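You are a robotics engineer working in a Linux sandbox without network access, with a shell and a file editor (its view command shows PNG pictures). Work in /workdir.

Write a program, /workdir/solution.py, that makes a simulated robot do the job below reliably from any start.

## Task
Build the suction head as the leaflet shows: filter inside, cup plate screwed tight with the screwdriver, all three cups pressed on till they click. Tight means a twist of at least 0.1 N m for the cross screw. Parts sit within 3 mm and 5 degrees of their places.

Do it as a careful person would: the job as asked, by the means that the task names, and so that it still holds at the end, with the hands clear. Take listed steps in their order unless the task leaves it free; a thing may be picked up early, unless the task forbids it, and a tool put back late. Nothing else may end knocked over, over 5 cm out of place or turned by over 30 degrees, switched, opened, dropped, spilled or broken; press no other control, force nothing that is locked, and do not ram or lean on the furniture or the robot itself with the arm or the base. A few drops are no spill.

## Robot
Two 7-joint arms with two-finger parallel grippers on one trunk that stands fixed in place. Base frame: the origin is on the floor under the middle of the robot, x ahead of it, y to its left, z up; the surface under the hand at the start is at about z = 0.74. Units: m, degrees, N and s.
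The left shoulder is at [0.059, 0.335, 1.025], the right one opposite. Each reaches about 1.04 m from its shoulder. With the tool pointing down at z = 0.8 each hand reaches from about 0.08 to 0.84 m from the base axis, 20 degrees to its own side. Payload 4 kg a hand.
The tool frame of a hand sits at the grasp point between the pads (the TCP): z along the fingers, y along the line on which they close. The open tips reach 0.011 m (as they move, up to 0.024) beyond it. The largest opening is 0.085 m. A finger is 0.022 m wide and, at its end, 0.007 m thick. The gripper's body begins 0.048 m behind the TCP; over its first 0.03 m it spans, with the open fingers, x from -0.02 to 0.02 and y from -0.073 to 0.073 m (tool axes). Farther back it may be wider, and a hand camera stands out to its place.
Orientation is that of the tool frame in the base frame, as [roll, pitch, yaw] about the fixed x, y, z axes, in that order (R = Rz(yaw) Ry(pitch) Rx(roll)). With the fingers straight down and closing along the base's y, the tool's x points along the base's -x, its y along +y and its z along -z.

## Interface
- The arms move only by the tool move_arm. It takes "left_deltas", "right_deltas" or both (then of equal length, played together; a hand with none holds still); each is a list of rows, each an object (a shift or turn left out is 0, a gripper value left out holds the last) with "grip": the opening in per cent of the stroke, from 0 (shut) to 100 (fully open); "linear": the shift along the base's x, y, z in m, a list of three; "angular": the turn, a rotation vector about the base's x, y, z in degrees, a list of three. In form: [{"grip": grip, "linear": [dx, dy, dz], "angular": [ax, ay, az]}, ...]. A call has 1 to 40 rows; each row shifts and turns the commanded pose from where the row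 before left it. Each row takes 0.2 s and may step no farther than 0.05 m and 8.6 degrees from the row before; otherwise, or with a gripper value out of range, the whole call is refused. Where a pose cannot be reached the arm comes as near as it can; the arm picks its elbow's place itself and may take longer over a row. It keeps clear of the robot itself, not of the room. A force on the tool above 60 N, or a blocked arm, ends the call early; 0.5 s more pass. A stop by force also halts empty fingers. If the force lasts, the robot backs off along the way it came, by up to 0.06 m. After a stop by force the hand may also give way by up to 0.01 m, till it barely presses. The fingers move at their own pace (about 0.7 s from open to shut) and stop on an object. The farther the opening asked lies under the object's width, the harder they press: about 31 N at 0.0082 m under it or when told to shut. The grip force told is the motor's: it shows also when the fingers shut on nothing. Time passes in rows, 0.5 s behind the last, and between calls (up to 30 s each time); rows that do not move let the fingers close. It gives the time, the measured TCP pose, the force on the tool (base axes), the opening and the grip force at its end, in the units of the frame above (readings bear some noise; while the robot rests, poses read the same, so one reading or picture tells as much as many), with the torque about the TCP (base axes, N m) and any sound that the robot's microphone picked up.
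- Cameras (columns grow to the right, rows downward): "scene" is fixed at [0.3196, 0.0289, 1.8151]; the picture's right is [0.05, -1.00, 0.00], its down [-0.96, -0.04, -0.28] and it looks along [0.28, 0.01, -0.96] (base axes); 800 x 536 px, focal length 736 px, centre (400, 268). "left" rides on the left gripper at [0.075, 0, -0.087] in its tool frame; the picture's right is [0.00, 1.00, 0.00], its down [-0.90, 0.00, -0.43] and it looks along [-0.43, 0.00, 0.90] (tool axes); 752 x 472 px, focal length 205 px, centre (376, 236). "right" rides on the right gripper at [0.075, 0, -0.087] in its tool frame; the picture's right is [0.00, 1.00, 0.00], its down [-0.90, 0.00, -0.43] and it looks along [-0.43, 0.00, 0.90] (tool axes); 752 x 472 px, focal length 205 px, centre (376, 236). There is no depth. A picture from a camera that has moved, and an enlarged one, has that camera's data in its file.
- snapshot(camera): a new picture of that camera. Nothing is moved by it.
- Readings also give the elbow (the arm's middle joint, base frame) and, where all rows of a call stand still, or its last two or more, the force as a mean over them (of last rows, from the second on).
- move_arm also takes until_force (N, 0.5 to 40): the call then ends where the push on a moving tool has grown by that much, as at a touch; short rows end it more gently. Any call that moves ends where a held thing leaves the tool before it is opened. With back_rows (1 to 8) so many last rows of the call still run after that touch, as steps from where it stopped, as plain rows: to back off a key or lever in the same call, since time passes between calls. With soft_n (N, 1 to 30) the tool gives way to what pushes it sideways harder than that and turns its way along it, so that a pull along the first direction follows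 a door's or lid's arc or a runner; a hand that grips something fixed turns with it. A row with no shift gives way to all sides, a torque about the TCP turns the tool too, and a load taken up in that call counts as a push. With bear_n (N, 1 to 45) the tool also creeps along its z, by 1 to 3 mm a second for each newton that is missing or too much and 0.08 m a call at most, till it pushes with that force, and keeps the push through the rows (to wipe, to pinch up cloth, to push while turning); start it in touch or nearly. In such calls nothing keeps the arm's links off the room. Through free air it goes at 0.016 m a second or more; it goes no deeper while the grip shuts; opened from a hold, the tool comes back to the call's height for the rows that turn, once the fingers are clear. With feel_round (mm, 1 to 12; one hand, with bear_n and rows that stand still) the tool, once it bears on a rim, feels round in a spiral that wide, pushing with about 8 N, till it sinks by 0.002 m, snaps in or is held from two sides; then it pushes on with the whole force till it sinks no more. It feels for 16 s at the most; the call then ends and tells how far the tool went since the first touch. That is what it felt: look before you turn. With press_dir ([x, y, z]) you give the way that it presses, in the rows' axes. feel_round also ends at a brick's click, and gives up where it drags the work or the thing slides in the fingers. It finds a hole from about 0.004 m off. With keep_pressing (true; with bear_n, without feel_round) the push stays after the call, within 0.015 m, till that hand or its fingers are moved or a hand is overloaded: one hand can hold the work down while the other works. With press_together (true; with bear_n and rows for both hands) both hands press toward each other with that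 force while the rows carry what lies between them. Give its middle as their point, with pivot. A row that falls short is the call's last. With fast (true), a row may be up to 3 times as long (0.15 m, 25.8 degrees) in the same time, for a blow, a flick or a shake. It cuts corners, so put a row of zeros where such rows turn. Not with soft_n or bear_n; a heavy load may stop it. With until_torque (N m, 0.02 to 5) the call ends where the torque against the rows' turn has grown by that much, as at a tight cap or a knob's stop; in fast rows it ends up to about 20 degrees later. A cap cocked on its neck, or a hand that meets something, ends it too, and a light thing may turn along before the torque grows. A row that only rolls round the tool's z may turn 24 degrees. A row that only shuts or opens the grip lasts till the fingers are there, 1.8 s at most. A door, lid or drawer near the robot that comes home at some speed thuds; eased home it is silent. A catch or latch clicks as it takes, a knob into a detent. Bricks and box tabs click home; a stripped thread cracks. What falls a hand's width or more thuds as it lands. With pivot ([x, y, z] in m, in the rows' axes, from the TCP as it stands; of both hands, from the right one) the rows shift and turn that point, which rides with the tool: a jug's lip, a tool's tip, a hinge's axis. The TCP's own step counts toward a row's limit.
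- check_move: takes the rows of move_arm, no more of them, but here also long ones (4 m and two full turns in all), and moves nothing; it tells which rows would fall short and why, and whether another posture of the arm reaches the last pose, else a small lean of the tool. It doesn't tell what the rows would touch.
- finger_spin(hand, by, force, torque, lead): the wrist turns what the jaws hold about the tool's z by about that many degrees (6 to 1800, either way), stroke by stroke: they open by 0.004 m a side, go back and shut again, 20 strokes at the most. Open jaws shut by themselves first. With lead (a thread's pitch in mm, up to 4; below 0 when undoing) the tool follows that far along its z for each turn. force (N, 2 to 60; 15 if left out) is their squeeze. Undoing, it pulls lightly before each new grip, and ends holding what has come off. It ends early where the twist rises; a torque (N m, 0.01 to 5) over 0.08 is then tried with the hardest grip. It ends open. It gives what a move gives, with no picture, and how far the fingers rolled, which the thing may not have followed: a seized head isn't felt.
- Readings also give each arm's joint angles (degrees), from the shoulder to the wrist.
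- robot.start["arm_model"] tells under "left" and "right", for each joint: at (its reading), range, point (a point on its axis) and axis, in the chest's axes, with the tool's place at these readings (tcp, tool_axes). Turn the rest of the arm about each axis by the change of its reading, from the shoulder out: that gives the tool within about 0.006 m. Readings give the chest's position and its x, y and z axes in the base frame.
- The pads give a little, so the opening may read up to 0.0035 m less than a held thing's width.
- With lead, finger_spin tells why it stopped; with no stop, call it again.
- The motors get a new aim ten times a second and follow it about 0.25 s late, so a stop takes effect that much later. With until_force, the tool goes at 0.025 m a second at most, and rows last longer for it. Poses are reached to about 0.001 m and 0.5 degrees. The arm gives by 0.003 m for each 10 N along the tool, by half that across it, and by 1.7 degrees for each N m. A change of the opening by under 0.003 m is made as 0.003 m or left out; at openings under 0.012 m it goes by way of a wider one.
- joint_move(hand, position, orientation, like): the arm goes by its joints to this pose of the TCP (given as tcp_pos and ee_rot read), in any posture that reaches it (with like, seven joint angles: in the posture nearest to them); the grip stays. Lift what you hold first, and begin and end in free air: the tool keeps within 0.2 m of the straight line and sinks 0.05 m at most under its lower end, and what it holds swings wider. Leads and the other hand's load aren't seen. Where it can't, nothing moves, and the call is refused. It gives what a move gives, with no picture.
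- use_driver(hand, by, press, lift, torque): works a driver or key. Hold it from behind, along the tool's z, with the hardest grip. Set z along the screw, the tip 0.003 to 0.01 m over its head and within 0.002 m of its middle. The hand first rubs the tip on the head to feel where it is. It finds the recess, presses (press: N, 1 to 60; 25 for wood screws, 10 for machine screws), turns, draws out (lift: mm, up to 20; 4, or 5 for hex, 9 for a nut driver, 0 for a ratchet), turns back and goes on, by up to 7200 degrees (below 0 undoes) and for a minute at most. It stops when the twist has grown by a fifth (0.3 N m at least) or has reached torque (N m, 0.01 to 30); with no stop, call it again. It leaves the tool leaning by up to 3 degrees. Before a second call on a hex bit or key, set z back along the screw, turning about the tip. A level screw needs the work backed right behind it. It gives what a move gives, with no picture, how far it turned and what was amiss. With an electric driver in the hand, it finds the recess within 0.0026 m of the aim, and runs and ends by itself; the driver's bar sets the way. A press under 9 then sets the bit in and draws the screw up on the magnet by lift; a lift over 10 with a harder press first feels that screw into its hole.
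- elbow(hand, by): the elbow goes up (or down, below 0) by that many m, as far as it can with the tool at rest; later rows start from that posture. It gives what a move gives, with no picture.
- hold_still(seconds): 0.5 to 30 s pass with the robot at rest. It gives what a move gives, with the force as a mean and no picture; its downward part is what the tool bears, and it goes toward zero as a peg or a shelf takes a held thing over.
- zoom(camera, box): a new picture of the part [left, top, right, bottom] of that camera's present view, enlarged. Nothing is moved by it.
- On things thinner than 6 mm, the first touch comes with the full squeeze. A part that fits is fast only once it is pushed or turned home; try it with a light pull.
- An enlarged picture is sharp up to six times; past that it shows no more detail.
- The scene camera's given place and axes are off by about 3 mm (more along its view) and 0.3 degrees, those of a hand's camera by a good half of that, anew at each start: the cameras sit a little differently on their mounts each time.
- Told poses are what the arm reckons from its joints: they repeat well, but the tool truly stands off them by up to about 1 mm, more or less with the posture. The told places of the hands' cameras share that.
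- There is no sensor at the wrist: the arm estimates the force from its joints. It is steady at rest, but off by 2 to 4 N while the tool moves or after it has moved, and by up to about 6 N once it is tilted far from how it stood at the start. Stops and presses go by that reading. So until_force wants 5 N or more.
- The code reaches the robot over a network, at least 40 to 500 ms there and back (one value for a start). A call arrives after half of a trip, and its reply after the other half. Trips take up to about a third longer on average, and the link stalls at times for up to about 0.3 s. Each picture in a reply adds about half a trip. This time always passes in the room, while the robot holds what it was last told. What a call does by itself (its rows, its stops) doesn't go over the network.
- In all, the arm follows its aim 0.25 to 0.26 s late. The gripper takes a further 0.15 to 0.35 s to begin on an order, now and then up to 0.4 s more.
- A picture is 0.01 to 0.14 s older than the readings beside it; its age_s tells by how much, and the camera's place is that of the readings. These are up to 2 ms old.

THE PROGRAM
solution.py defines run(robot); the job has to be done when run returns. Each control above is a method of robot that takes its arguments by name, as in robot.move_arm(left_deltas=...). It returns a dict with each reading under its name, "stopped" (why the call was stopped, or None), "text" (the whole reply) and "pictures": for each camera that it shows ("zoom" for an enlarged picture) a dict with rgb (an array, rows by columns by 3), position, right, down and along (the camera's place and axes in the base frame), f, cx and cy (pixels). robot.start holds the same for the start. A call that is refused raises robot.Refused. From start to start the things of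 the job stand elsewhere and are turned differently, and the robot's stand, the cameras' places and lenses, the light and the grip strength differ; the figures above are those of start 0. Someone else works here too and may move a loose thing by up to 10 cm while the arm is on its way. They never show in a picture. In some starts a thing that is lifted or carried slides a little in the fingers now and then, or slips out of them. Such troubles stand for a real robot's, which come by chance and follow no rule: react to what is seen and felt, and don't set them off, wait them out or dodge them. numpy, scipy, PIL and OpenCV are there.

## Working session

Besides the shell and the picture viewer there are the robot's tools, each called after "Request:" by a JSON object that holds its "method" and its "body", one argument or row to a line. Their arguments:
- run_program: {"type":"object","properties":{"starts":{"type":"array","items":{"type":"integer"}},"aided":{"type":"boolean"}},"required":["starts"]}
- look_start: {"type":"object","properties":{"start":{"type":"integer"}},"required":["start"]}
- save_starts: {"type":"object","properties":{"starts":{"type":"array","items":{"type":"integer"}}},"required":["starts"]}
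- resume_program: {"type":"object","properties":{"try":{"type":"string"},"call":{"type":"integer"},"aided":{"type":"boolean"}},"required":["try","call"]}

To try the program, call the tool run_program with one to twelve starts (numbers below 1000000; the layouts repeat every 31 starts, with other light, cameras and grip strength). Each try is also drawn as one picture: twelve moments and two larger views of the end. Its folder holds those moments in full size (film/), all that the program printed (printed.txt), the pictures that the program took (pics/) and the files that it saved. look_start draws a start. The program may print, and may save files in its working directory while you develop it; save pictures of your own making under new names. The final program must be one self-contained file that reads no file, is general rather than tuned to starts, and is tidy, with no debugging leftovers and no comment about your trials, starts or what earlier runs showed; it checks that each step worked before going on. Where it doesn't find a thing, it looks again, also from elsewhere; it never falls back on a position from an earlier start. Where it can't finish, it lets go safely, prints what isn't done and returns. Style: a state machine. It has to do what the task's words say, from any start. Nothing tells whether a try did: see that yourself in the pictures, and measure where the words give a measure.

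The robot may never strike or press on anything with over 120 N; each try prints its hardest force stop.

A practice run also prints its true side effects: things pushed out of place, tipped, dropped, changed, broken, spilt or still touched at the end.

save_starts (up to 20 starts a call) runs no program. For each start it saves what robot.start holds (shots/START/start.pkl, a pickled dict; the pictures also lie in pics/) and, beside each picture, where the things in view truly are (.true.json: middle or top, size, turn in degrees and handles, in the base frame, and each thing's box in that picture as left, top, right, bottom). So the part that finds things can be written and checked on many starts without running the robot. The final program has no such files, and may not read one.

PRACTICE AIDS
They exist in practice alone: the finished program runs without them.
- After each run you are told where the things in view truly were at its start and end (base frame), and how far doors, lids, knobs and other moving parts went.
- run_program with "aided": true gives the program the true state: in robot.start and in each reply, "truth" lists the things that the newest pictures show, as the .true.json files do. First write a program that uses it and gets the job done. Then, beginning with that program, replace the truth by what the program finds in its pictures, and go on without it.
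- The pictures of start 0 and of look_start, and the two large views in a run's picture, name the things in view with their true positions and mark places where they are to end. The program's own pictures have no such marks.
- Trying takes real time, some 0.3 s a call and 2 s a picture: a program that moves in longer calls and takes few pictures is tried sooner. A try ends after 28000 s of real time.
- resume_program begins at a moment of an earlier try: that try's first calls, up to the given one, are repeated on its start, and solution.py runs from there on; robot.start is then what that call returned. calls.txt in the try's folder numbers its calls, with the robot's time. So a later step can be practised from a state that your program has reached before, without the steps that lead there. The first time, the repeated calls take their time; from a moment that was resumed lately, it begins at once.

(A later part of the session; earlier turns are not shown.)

View /workdir/runs/064_start25/film.png

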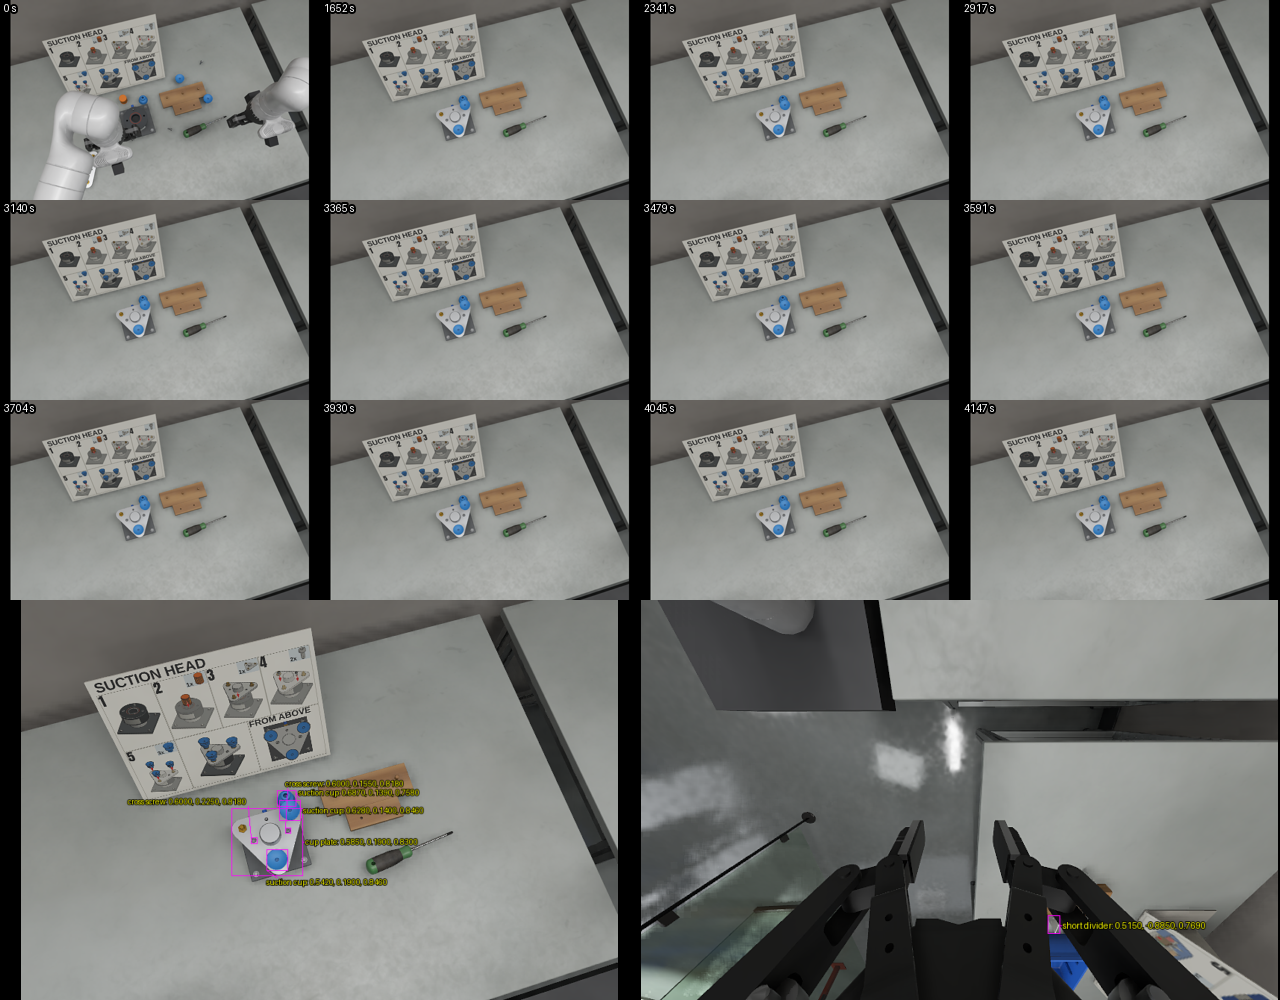

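View /workdir/runs/064_start26/film.png

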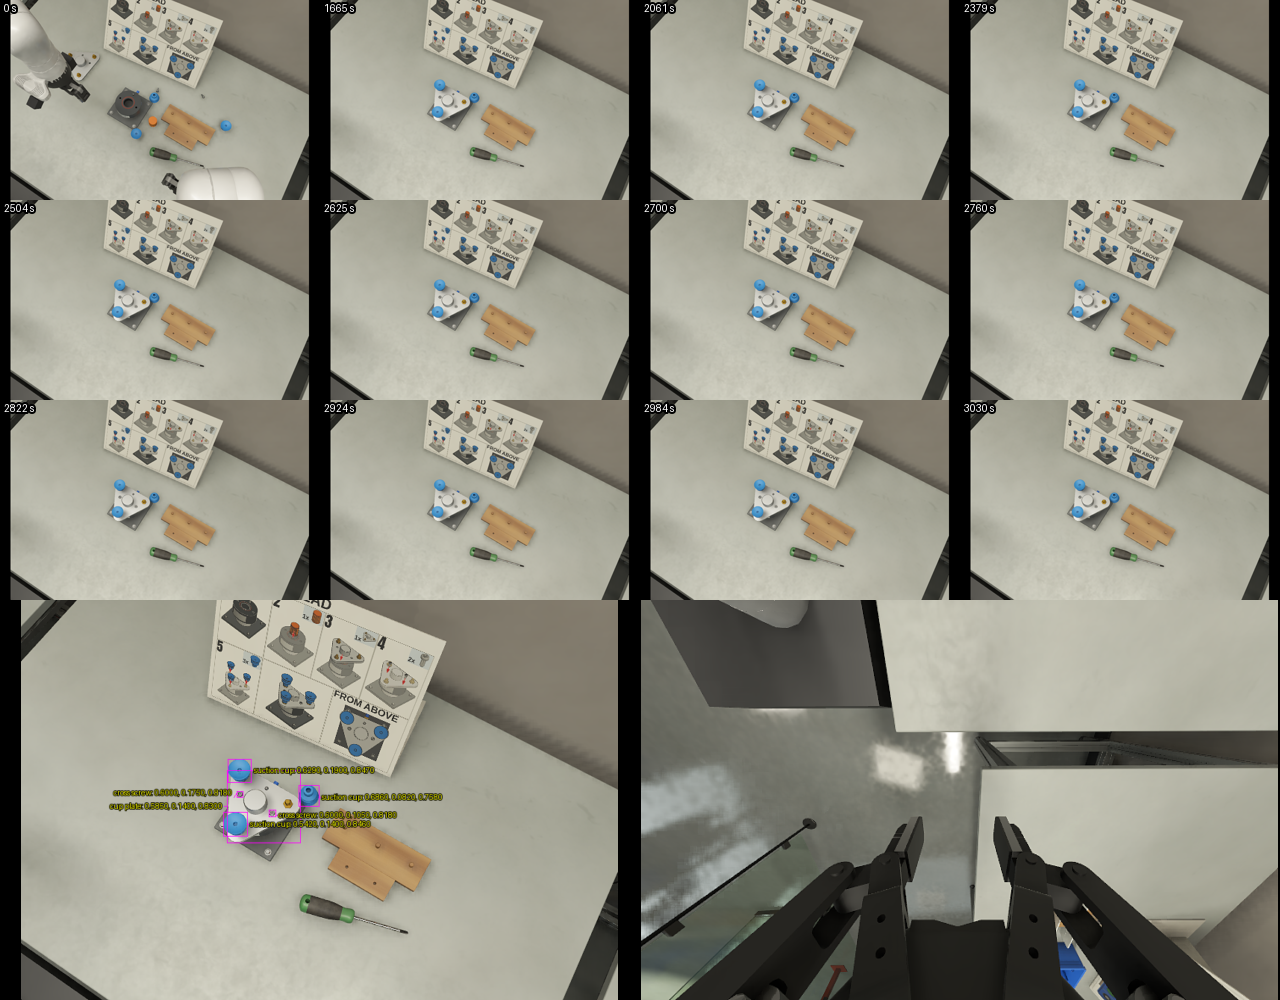

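```bash
cd /workdir; ls; wc -l src/*; cat src/15_models.py src/50_planner.py
```

```text
__pycache__
build.sh
dev
ex
mont.py
pics
resume.sh
runs
shots
solution.py
src
src_029
src_030
src_034
src_035
src_036
src_043
src_044
src_046
src_048
src_050
src_064
src_v0
src_v1
start0
v
   152 src/10_geometry.py
   144 src/15_models.py
   232 src/20_vision.py
   282 src/30_arm.py
   339 src/40_bench.py
   256 src/50_planner.py
   494 src/60_hands.py
   207 src/70_job.py
  2106 total

# ------------------------------------------------------------- the parts' shapes
# A turned part has its origin at the end that goes into the assembly; its z runs to the other end.

HOUSING_TOP = 0.075
SCREW_HOLES = np.array([[0, 0.035, 0], [0, -0.035, 0]])
NIPPLES = np.array([0.058 * heading(a) for a in (60, -60, 180)])
PLATE_TOP, NIPPLE_TOP, BOSS_TOP = 0.008, 0.023, 0.030
RACK_TOP, RECESS = 0.012, 0.003
FILTER_DEPTH, SCREW_TRAVEL, CUP_SEAT, LOOSE_CUP = 0.024, 0.006, 0.013, 0.021

FILTER = lathe((0, 0.016), (0.038, 0.016))
CUP = lathe((0, 0.0094), (0.012, 0.0094), (0.0162, 0.0162), (0.0178, 0.0162), (0.0213, 0.0128),
            (0.0253, 0.0173), (0.0269, 0.0173), (0.0294, 0.0144), (0.035, 0.0197), (0.036, 0.0197))
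SHANK = lathe((0, 0.0022), (0.001, 0.003), (0.014, 0.003))
HEAD = lathe((0.014, 0.0055), (0.017, 0.0055), (0.0183, 0.004))
BIT = lathe((0, 0.001), (0.005, 0.0028), (0.013, 0.0028))
WING_PROFILE = ((0, 0.0006, 0.0003), (0.0045, 0.0028, 0.0003), (0.013, 0.0028, 0.0012))
WINGS = [np.vstack([box((-r, r), (-w, w), [z]) for z, r, w in WING_PROFILE]) @ turn(Z, a) for a in (0, 90)]
BLADE = lathe((0.013, 0.003), (0.103, 0.003))
HANDLE = lathe((0.103, 0.0107), (0.107, 0.0128), (0.122, 0.0122), (0.138, 0.0151), (0.154, 0.0164),
               (0.188, 0.0164), (0.197, 0.0153), (0.202, 0.007))
GREEN_ENDS = lathe((0.105, 0.012), (0.121, 0.012)) + lathe((0.185, 0.016), (0.199, 0.014))
TRIANGLE = [np.vstack([ring(0.0208, z, c) for c in NIPPLES for z in (0, PLATE_TOP)])]
BOSS = lathe((PLATE_TOP, 0.021), (BOSS_TOP, 0.021))
BRASS = [s for c in NIPPLES for s in [np.vstack([ring(0.0084, z, c, 6) for z in (PLATE_TOP, 0.0135)])]
         + lathe((0.0135, 0.0047), (NIPPLE_TOP, 0.0047), centre=c)]
PLATE_HOLES = [ring(0.0037, PLATE_TOP, c) for c in SCREW_HOLES]
PIN_HOLE = [ring(0.0034, PLATE_TOP, (0.035, 0))]

# The fixtures, from the middle of the housing's top.
SEAL = [ring(0.0235, 0.0005)]
TAPPED_HOLES = [ring(0.0032, 0, c) for c in SCREW_HOLES]
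PIN = lathe((0, 0.003), (0.008, 0.003), centre=(0.035, 0))
BASE_PLATE = [box((-0.0655, 0.0655), (-0.0655, 0.0655), (-HOUSING_TOP, 0.008 - HOUSING_TOP))]
BOLTS = [s for corner in itertools.product((-0.052, 0.052), repeat=2)
         for s in lathe((-HOUSING_TOP, 0.0062), (0.013 - HOUSING_TOP, 0.0062), centre=corner)]
POST = lathe((-HOUSING_TOP, 0.032), (-0.042, 0.032))
HOUSING = lathe((-0.042, 0.048), (0, 0.048))
INLET = [box((0.04, 0.067), (-0.008, 0.008), (-0.036, -0.02))]
RACK = [box((0.024, 0.094), (-0.327, -0.127), (-HOUSING_TOP, RACK_TOP - HOUSING_TOP)),
        box((-0.022, 0.024), (-0.287, -0.167), (-HOUSING_TOP, RACK_TOP - HOUSING_TOP))]
PEGS = [s for y in (-0.155, -0.227, -0.3) for s in lathe((-0.07, 0.005), (-0.05, 0.005), centre=(0.064, y))]
RACK_HOLES = [ring(0.003, RACK_TOP - HOUSING_TOP, (0, y)) for y in (-0.197, -0.257)]
TABLE_HALF = np.array([0.42, 0.62])

# The leaflet is a tent; it is known by the blue cups in its drawings (across, up the page).
LEAFLET = [box((-d, d), (-0.21, 0.21), (0, 0.265 * (1.08 - d / 0.0965))) for d in np.linspace(0.0965, 0.008, 12)]
LEAFLET_PRINT = np.array([(-0.091 + 0.342 * up, across, 0.94 * up - 0.011) for across, up in [
    (-0.161, 0.105), (-0.126, 0.034), (-0.09, 0.105), (-0.011, 0.115), (0.037, 0.091),
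    (0.042, 0.132), (0.111, 0.143), (0.124, 0.099), (0.158, 0.082), (0.161, 0.111)]])


@dataclass(eq=False)
class Kind:
    """A kind of loose thing: its looks, how it is gripped, and how it lies on its side."""
    name: str
    count: int
    looks: list
    length: float
    width: float
    grip_at: float
    grip_depth: float
    slope: float = 0.0
    lying_height: float = 0.0
    more_solids: list = field(default_factory=list)

    @property
    def solids(self):
        return list({id(s): s for _, solids in self.looks for s in solids}.values()) + self.more_solids

    @property
    def radius(self):
        return float(np.linalg.norm(np.vstack(self.solids) - self.length / 2 * Z, axis=1).max())

    def lying(self, foot, direction):
        tilted = axes(turn(Z, direction) @ turn(Y, -self.slope) @ X, Z)
        return pose(foot + self.lying_height * Z, tilted) @ pose(-self.length / 2 * Z)

    def leaning(self, foot, direction, slope):
        T = pose(foot, axes(turn(Z, direction) @ turn(Y, -slope) @ X, Z)) @ pose(-self.length / 2 * Z)
        return raised(T, foot[2] - apply(T, np.vstack(self.solids))[:, 2].min())

    def standing(self, foot, yaw=0.0):
        return pose(foot, turn(Z, yaw))

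    def upended(self, foot, yaw=0.0):
        return pose(foot + self.length * Z, turn(Z, yaw) @ turn(X, 180))


AIR_FILTER = Kind("filter", 1, [("orange", FILTER)], length=0.038,
                  width=0.032, grip_at=0.033, grip_depth=0.006, lying_height=0.016)
CUP_PLATE = Kind("plate", 1, [("brass", BRASS), ("dark", PLATE_HOLES + PIN_HOLE)], length=BOSS_TOP,
                 width=0.042, grip_at=0.021, grip_depth=0.009, more_solids=TRIANGLE + BOSS)
SCREW = Kind("screw", 2, [("rough", SHANK + HEAD), ("grey", SHANK + HEAD)], length=0.018,
             width=0.011, grip_at=0.0157, grip_depth=0.002, slope=12, lying_height=0.0043)
SUCTION_CUP = Kind("cup", 3, [("blue", CUP)], length=0.036,
                   width=0.039, grip_at=0.031, grip_depth=0.014, slope=16, lying_height=0.0168)
DRIVER = Kind("screwdriver", 1, [("dark", HANDLE), ("dark", BIT)], length=0.202,
              width=0.006, grip_at=0.085, grip_depth=0.007, slope=3.3, lying_height=0.0148, more_solids=BLADE)
KINDS = (AIR_FILTER, CUP_PLATE, SCREW, SUCTION_CUP, DRIVER)

# What shows of a thing in the fingers, and of a part in its seat.
HELD_LOOKS = {CUP_PLATE: CUP_PLATE.looks + [("grey", TRIANGLE)],
              SCREW: [("grey", SHANK + HEAD), ("grey", [ring(0.0044, 0.0183)])],
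              DRIVER: [("grey", HANDLE), ("grey", BLADE), ("dark", BIT)]}
SEATED_LOOKS = {AIR_FILTER: [("orange", lathe((FILTER_DEPTH, 0.016), (0.038, 0.016)))],
                SCREW: [("grey", [ring(0.0044, 0.018)]), ("grey", [ring(0.0028, 0.018)]),
                        ("grey", lathe((0.014, 0.0053), (0.017, 0.0053), (0.018, 0.0044)))],
                CUP_PLATE: CUP_PLATE.looks, SUCTION_CUP: SUCTION_CUP.looks}


@dataclass(eq=False)
class Thing:
    kind: Kind
    pose: np.ndarray
    quality: float = 1.0

    def along(self, length):
        return apply(self.pose, length * Z)

    @property
    def middle(self):
        return self.along(self.kind.length / 2)

    @property
    def axis(self):
        return self.pose[:3, 2]

    @property
    def upright(self):
        return self.axis[2] > 0.8

    @property
    def lies(self):
        return abs(self.axis[2]) < 0.8

    @property
    def solids(self):
        return moved(self.pose, self.kind.solids)

    @property
    def floor(self):
        return np.vstack(self.solids)[:, 2].min()


# --------------------------------------------------------------------- planning

HOVER, CLIMB = 0.05, 1.5
ROOM_COST = {0.012: 0, 0.006: 1, 0.003: 3, 0.001: 7, 0.0: np.inf}

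# Where to grip the lying screwdriver: place along it, span, cost.
BLADE_GRIPS = [(0.085, 0.006, 0), (0.07, 0.006, 3), (0.055, 0.006, 5), (0.04, 0.006, 7)]
HANDLE_GRIPS = [(0.15, 0.031, 0), (0.165, 0.031, 1), (0.18, 0.031, 3), (0.19, 0.031, 6)]

# Ways to pinch a lying screw: slant to its axis, place along it, span, cost; and its inset in the pads, cost.
SCREW_PINCHES = [(0, 0.0157, 0.011, 0), (0, 0.005, 0.011, 6), (15, 0.0157, 0.013, 2), (30, 0.012, 0.016, 2),
                 (45, 0.0105, 0.018, 4), (60, 0.0095, 0.019, 5), (75, 0.009, 0.019, 6), (90, 0.009, 0.019, 6)]
SCREW_INSETS = [(0.008, 0), (0.004, 1.5), (-0.004, 1.5), (0.001, 10), (-0.001, 10)]

# How far a screw is dragged, and where the fingertips come down for it: beyond its axis, above it, cost.
RAKE = 0.04
RAKE_TOUCHES = [(0.014, 0, 0), (0.008, 0, 1), (0.004, 0, 3), (0.008, 0.005, 4), (0.004, 0.005, 5), (0, 0.003, 8)]


@dataclass
class Grasp:
    """A way to take a thing: the tool's pose, the span between the fingers, and their play as they come."""
    pose: np.ndarray
    span: float
    play: float
    cost: float
    creeps: bool = False
    arm: Arm = None

    @property
    def opening(self):
        return self.span + self.play

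    def before(self, height):
        """The pose from which the hand comes: straight down, or along its fingers if it creeps under a roof."""
        return backed(self.pose, 1.5 * height) if self.creeps else raised(self.pose, height)


def hovers(arm, grasp):
    """Whether the hand stands over a grasp, ready to go down."""
    return near(arm.pose, arm.within_reach(grasp.before(HOVER)), 0.015, 20)


def lookout(arm, point, yaw, relief):
    """The tool pose at a point for a look downward, or as much higher as the fingers need to shut freely."""
    T, points = pose(point, tool_axes(yaw)), np.vstack([hand_points(opening) for opening in (0, 0.04, STROKE)])
    return arm.within_reach(raised(T, max(0, relief.lift(apply(T, points), 0.015))))


def flight(arm, goals, relief, least):
    """Waypoints through the goals that clear the bench and keep the least height over the table; a load stays low."""
    poses, points = [arm.pose] + arm.path(goals, 0.008, 3), arm.points()
    swept = (apply(T, points) for T in poses)
    lifts = np.array([max(relief.lift(p, 0.016), TABLE + least - p[:, 2].min()) for p in swept])
    level = np.array([origin(T)[2] for T in poses])
    heights = level + (lifts if arm.load else np.maximum(lifts, 0))
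    heights[[0, -1]] = np.maximum(heights, level)[[0, -1]]
    way = np.cumsum([0] + [apart(origin(a), origin(b)) + difference(a, b)[1] / 1000 for a, b in zip(poses, poses[1:])])
    heights = (heights - CLIMB * np.abs(way[:, None] - way)).max(axis=1)
    heights = np.minimum(np.maximum.accumulate(heights), np.maximum.accumulate(heights[::-1])[::-1])
    corners = cv2.approxPolyDP(np.float32([way, heights]).T.copy(), 0.003, False)[:, 0, 0]
    stations = [np.argmin([sum(difference(T, goal)) for T in poses]) for goal in goals[:-1]]
    kept = sorted({0, *stations, *np.abs(way - corners[:, None]).argmin(axis=1), len(poses) - 1})
    return [arm.within_reach(raised(poses[i], heights[i] - level[i])) for i in kept]


def hold_of(T, thing):
    """How a thing sits in a hand at pose T. The x axis of a turned part is taken to point toward the wrist."""
    hold = inverse(T) @ thing.pose
    return hold if thing.kind is CUP_PLATE else pose(origin(hold), axes(hold[:3, 2], 0.01 * X - Z))


def plain_grasps(thing, at, span, more_cost=0.0, slant=0):
    """Grasps on a standing or lying thing, so far along it; across its axis, or turned from there by the slant."""
    kind, standing, spot, floor = thing.kind, not thing.lies, thing.along(at), thing.floor
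    tilt = swing(Z, thing.axis * np.sign(thing.axis[2])) if standing else np.eye(3)
    yaws = range(0, 360, 15) if standing else bearing(thing.axis) + slant + np.array([0, 180])
    steep = thing.upright or kind is DRIVER
    pitches = range(-30, 31, 10) if steep else range(-50, 51, 10)
    rolls = (0, -10, 10, -20, 20) if thing.lies and kind in (AIR_FILTER, SUCTION_CUP) and not slant else (0,)
    for yaw, roll, pitch, (play, cost) in itertools.product(yaws, rolls, pitches, ((0.016, 0), (0.008, 2))):
        T = pose(spot, tilt @ tool_axes(yaw) @ turn(X, roll) @ turn(Y, pitch))
        T = backed(T, fingertip(span) - kind.grip_depth)
        lower_finger = pad(span) + np.sign(roll) * (span + play + 0.014) / 2 * Y
        T = raised(T, max(0, floor + 0.003 - apply(T, lower_finger)[:, 2].min()))
        yield Grasp(T, span, play, more_cost + cost + abs(roll) / 4 + abs(pitch) / (6 if steep else 25))


def end_grasps(thing):
    """Grasps on a lying filter or cup from end to end, with some play either way."""
    span = np.ptp(np.vstack(thing.solids) @ heading(bearing(thing.axis)))
    return [grasp for slant in (75, 90, 105) for grasp in plain_grasps(thing, thing.kind.length / 2, span, 10, slant)]


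def pinch(point, floor, yaw, pitch, inset):
    """The tool pose with the fingertips just over the floor and the point this far inside the pads.

    The inset is counted from the pads' edge on the tool's -x side, or from the other edge if below 0.
    """
    R = tool_axes(yaw) @ turn(Y, pitch)
    outline = pad(SCREW.width) @ R.T
    low = outline[:, 2].min()
    a, b, level = outline[:-1], outline[1:], low + 0.0045
    cut = (a[:, 2] < level) != (b[:, 2] < level)
    edges = a[cut] + (b - a)[cut] * ((level - a[cut, 2]) / (b - a)[cut, 2])[:, None]
    spot = edges[1 if inset > 0 else 0] + inset * unit(edges[0] - edges[1])
    return pose([*(point - spot)[:2], floor + 0.001 - low], R)


def head_grasps(screw):
    """Grasps on a lying screw's head that leave its shank free."""
    head, floor = screw.along(SCREW.grip_at), screw.middle[2] - SCREW.lying_height
    for pitch, (play, cost) in itertools.product(range(0, 51, 10), ((0.007, 0), (0.004, 2))):
        yield Grasp(pinch(head, floor, bearing(-screw.axis), -pitch, 0.0035), SCREW.width, play, cost + pitch / 10)


def any_screw_grasps(screw):
    """Grasps that are only good for moving a screw: across it, aslant, or end to end."""
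    level = SCREW.lying(0 * Z, 0)
    for (slant, at, span, cost), (inset, risk) in itertools.product(SCREW_PINCHES, SCREW_INSETS):
        floor = screw.along(at)[2] - apply(level, at * Z)[2]
        for yaw, pitch in itertools.product({slant, 180 - slant, 180 + slant, -slant % 360}, range(-50, 51, 10)):
            T = pinch(screw.along(at), floor, bearing(screw.axis) + yaw, pitch, inset)
            for play, more in ((0.007, 0), (0.004, 2)):
                yield Grasp(T, span, play, cost + risk + more + abs(pitch) / 20)


def shank_grasps(screw):
    """Grasps on a screw that stands on its head, aslant so that it can be laid down."""
    for yaw, pitch in itertools.product(range(0, 360, 15), range(-40, 41, 10)):
        T = backed(pose(screw.along(0.005), tool_axes(yaw) @ turn(Y, pitch)), fingertip(0.006) - 0.004)
        yield Grasp(T, 0.006, 0.012, (40 - abs(pitch)) / 10)


def grasps_on(thing, for_good):
    """The ways to take a thing: for good, or just to move it to another place."""
    kind = thing.kind
    if kind is DRIVER:
        grips = BLADE_GRIPS if for_good else BLADE_GRIPS + HANDLE_GRIPS
        return [grasp for grip in grips for grasp in plain_grasps(thing, *grip)]
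    ends = end_grasps(thing) if kind in (AIR_FILTER, SUCTION_CUP) and thing.lies and not for_good else []
    if kind is AIR_FILTER and not thing.upright:
        return [] if for_good else [*plain_grasps(thing, kind.length / 2, kind.width), *ends]
    if kind is not SCREW or thing.upright:
        return [*plain_grasps(thing, kind.grip_at, kind.width), *ends]
    if for_good:
        return head_grasps(thing) if thing.lies else []
    if not thing.lies:
        return shank_grasps(thing)
    return [*any_screw_grasps(thing), *plain_grasps(thing, kind.grip_at, kind.width, 12)]


def awkwardness(arm, T, opening, relief, creeping=False):
    """How tight a tool pose is for reach and room; infinite if it cannot be taken."""
    strain = arm.strain(T)
    if np.isinf(strain):
        return strain
    local = hand_points(round(opening, 3))
    sag = 0.06 * (fingertip(opening) - local[:, 2:])
    return strain + ROOM_COST[relief.room(apply(T, local) - sag * Z, creeping)]


def best_goal(arm, hold, opening, goals, relief, limit=np.inf):
    """Of the goals (a pose of the load and its cost), the best one: its whole cost, and the load's pose."""
    best, release = (limit, None), inverse(hold)
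    for goal, cost in goals:
        if cost < best[0]:
            cost += awkwardness(arm, goal @ release, opening, relief)
            best = (cost, goal) if cost < best[0] else best
    return best


def best_grasp(arms, thing, grasps, goals, relief, tried, limit=np.inf):
    """The grasp that takes the thing to one of the goals with the least cost under the limit, or None."""
    grasps, rated = list(grasps), []
    if len(relief.roofed(thing.middle + ring(0.02, 0), 0.012)):
        grasps += [replace(grasp, cost=grasp.cost + 5, creeps=True) for grasp in grasps]
    for grasp, arm in itertools.product(grasps, arms):
        cost = grasp.cost + awkwardness(arm, grasp.pose, grasp.opening, relief, grasp.creeps)
        if cost < limit and grasp.creeps:
            cost += awkwardness(arm, grasp.before(HOVER), grasp.opening, relief) / 2
        if cost < limit:
            cost += 4 * sum(near(grasp.pose, T, 0.012, 20) for T in tried) + difference(arm.pose, grasp.pose)[1] / 180
            rated.append(replace(grasp, cost=cost - 3 * hovers(arm, grasp), arm=arm))
    best = None
    for grasp in sorted(rated, key=lambda g: g.cost)[:80]:
        if grasp.cost < limit:
            hold = hold_of(grasp.pose, thing)
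            cost, goal = best_goal(grasp.arm, hold, grasp.opening, goals, relief, limit - grasp.cost)
            if goal is not None:
                limit = grasp.cost + cost
                best = replace(grasp, cost=limit)
    return best


def best_rake(arms, screw, relief, tried):
    """How shut fingertips best drag a screw into the open: the arm, the pose over the screw and the shift; or None."""
    best, limit, around = None, np.inf, np.vstack([ring(r, 0) for r in (0.015, 0.03, 0.045)])
    for direction in range(0, 360, 15):
        way = heading(direction)
        if not relief.free(screw.middle + np.linspace(0.005 * way, RAKE * way, 12), 0.003, True).all():
            continue
        clutter = 30 * np.mean(relief.height(screw.middle + RAKE * way + around, 0.003) > TABLE + 0.001)
        drop = max(0, screw.floor - TABLE - relief.most("ground", screw.middle + 0.8 * RAKE * way, 0.006))
        for arm, swerve, side, pitch, (reach, rise, cost) in itertools.product(
                arms, (0, -30, 30), (0, 180), range(10, 61, 10), RAKE_TOUCHES):
            R = tool_axes(direction + swerve + side, pitch * heading(direction + swerve + 90))
            low = min(pad(0) @ R.T, key=lambda point: point[2])
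            touch = pose(screw.along(0.011) - reach * way + rise * Z - low, R)
            shift = (reach + 0.8 * RAKE) * way
            over, end = raised(touch, 0.009 - rise), shifted(touch, shift - (rise + drop) * Z)
            cost += clutter + abs(swerve) / 15 + 4 * sum(near(over, T, 0.012, 20) for T in tried)
            for T, creeping in ((touch, True), (over, True), (end, True), (backed(over, 0.075), False)):
                cost += awkwardness(arm, T, 0, relief, creeping) / 2 if cost < limit else 0
            if cost < limit:
                best, limit = (arm, over, shift), cost
    return best


def spun(seats):
    """Goals for a round part: the seats, turned any way."""
    return [(seat @ pose(R=turn(Z, a)), 0) for seat in seats for a in range(0, 360, 15)]


def bare_spots(radius, relief):
    """Bare points of the table and their costs: the two best for room and reach, and a spare one for each hand."""
    radii, rated = np.linspace(0, radius + 0.06, 12), []
    for point in box(np.arange(0.34, 0.53, 0.03), np.arange(-0.32, 0.49, 0.04), [TABLE]):
        bare = itertools.takewhile(lambda r: relief.height(point + ring(r, 0), 0.012).max() < TABLE + 0.001, radii)
        room = max(bare, default=0.0)
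        if room > radius:
            rated.append((apart(point, (0.44, 0.06)) + 5 * (radii[-1] - room), point))
    points = [point for _, point in sorted(rated, key=lambda entry: entry[0])]
    spares = [[point for point in points[2:] if point[1] * side > 0][:1] for side in (1, -1)]
    return [(point, 0) for point in points[:2]] + [(point, 10) for spare in spares for point in spare]


def spare_places(kind, relief, side):
    """Goals just over bare table; a screw is best left pointing at the arm on this side."""
    goals = []
    for (point, spot_cost), a in itertools.product(bare_spots(kind.radius, relief), range(0, 360, 15)):
        foot = point + 0.003 * Z
        if kind is SCREW:
            cost, tip_raised = abs(wrap(a + 35 * side)) / 40, pose(point + 0.016 * Z, axes(heading(a) - 0.45 * Z, Z))
            ways = [(kind.lying(foot, a), cost), (tip_raised, cost + 8),
                    (kind.standing(foot, a), 14), (kind.upended(foot, a), 22)]
        else:
            ways = [(kind.standing(foot, a), 0)]
        if kind is AIR_FILTER:
            ways.append((kind.upended(foot, a), 0))
        if kind in (AIR_FILTER, SUCTION_CUP):
            ways.append((kind.lying(foot, a), 12 + abs(wrap(a - 180)) / 40))
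        goals += [(T, spot_cost + cost) for T, cost in ways]
    return sorted(goals, key=lambda goal: goal[1])
```

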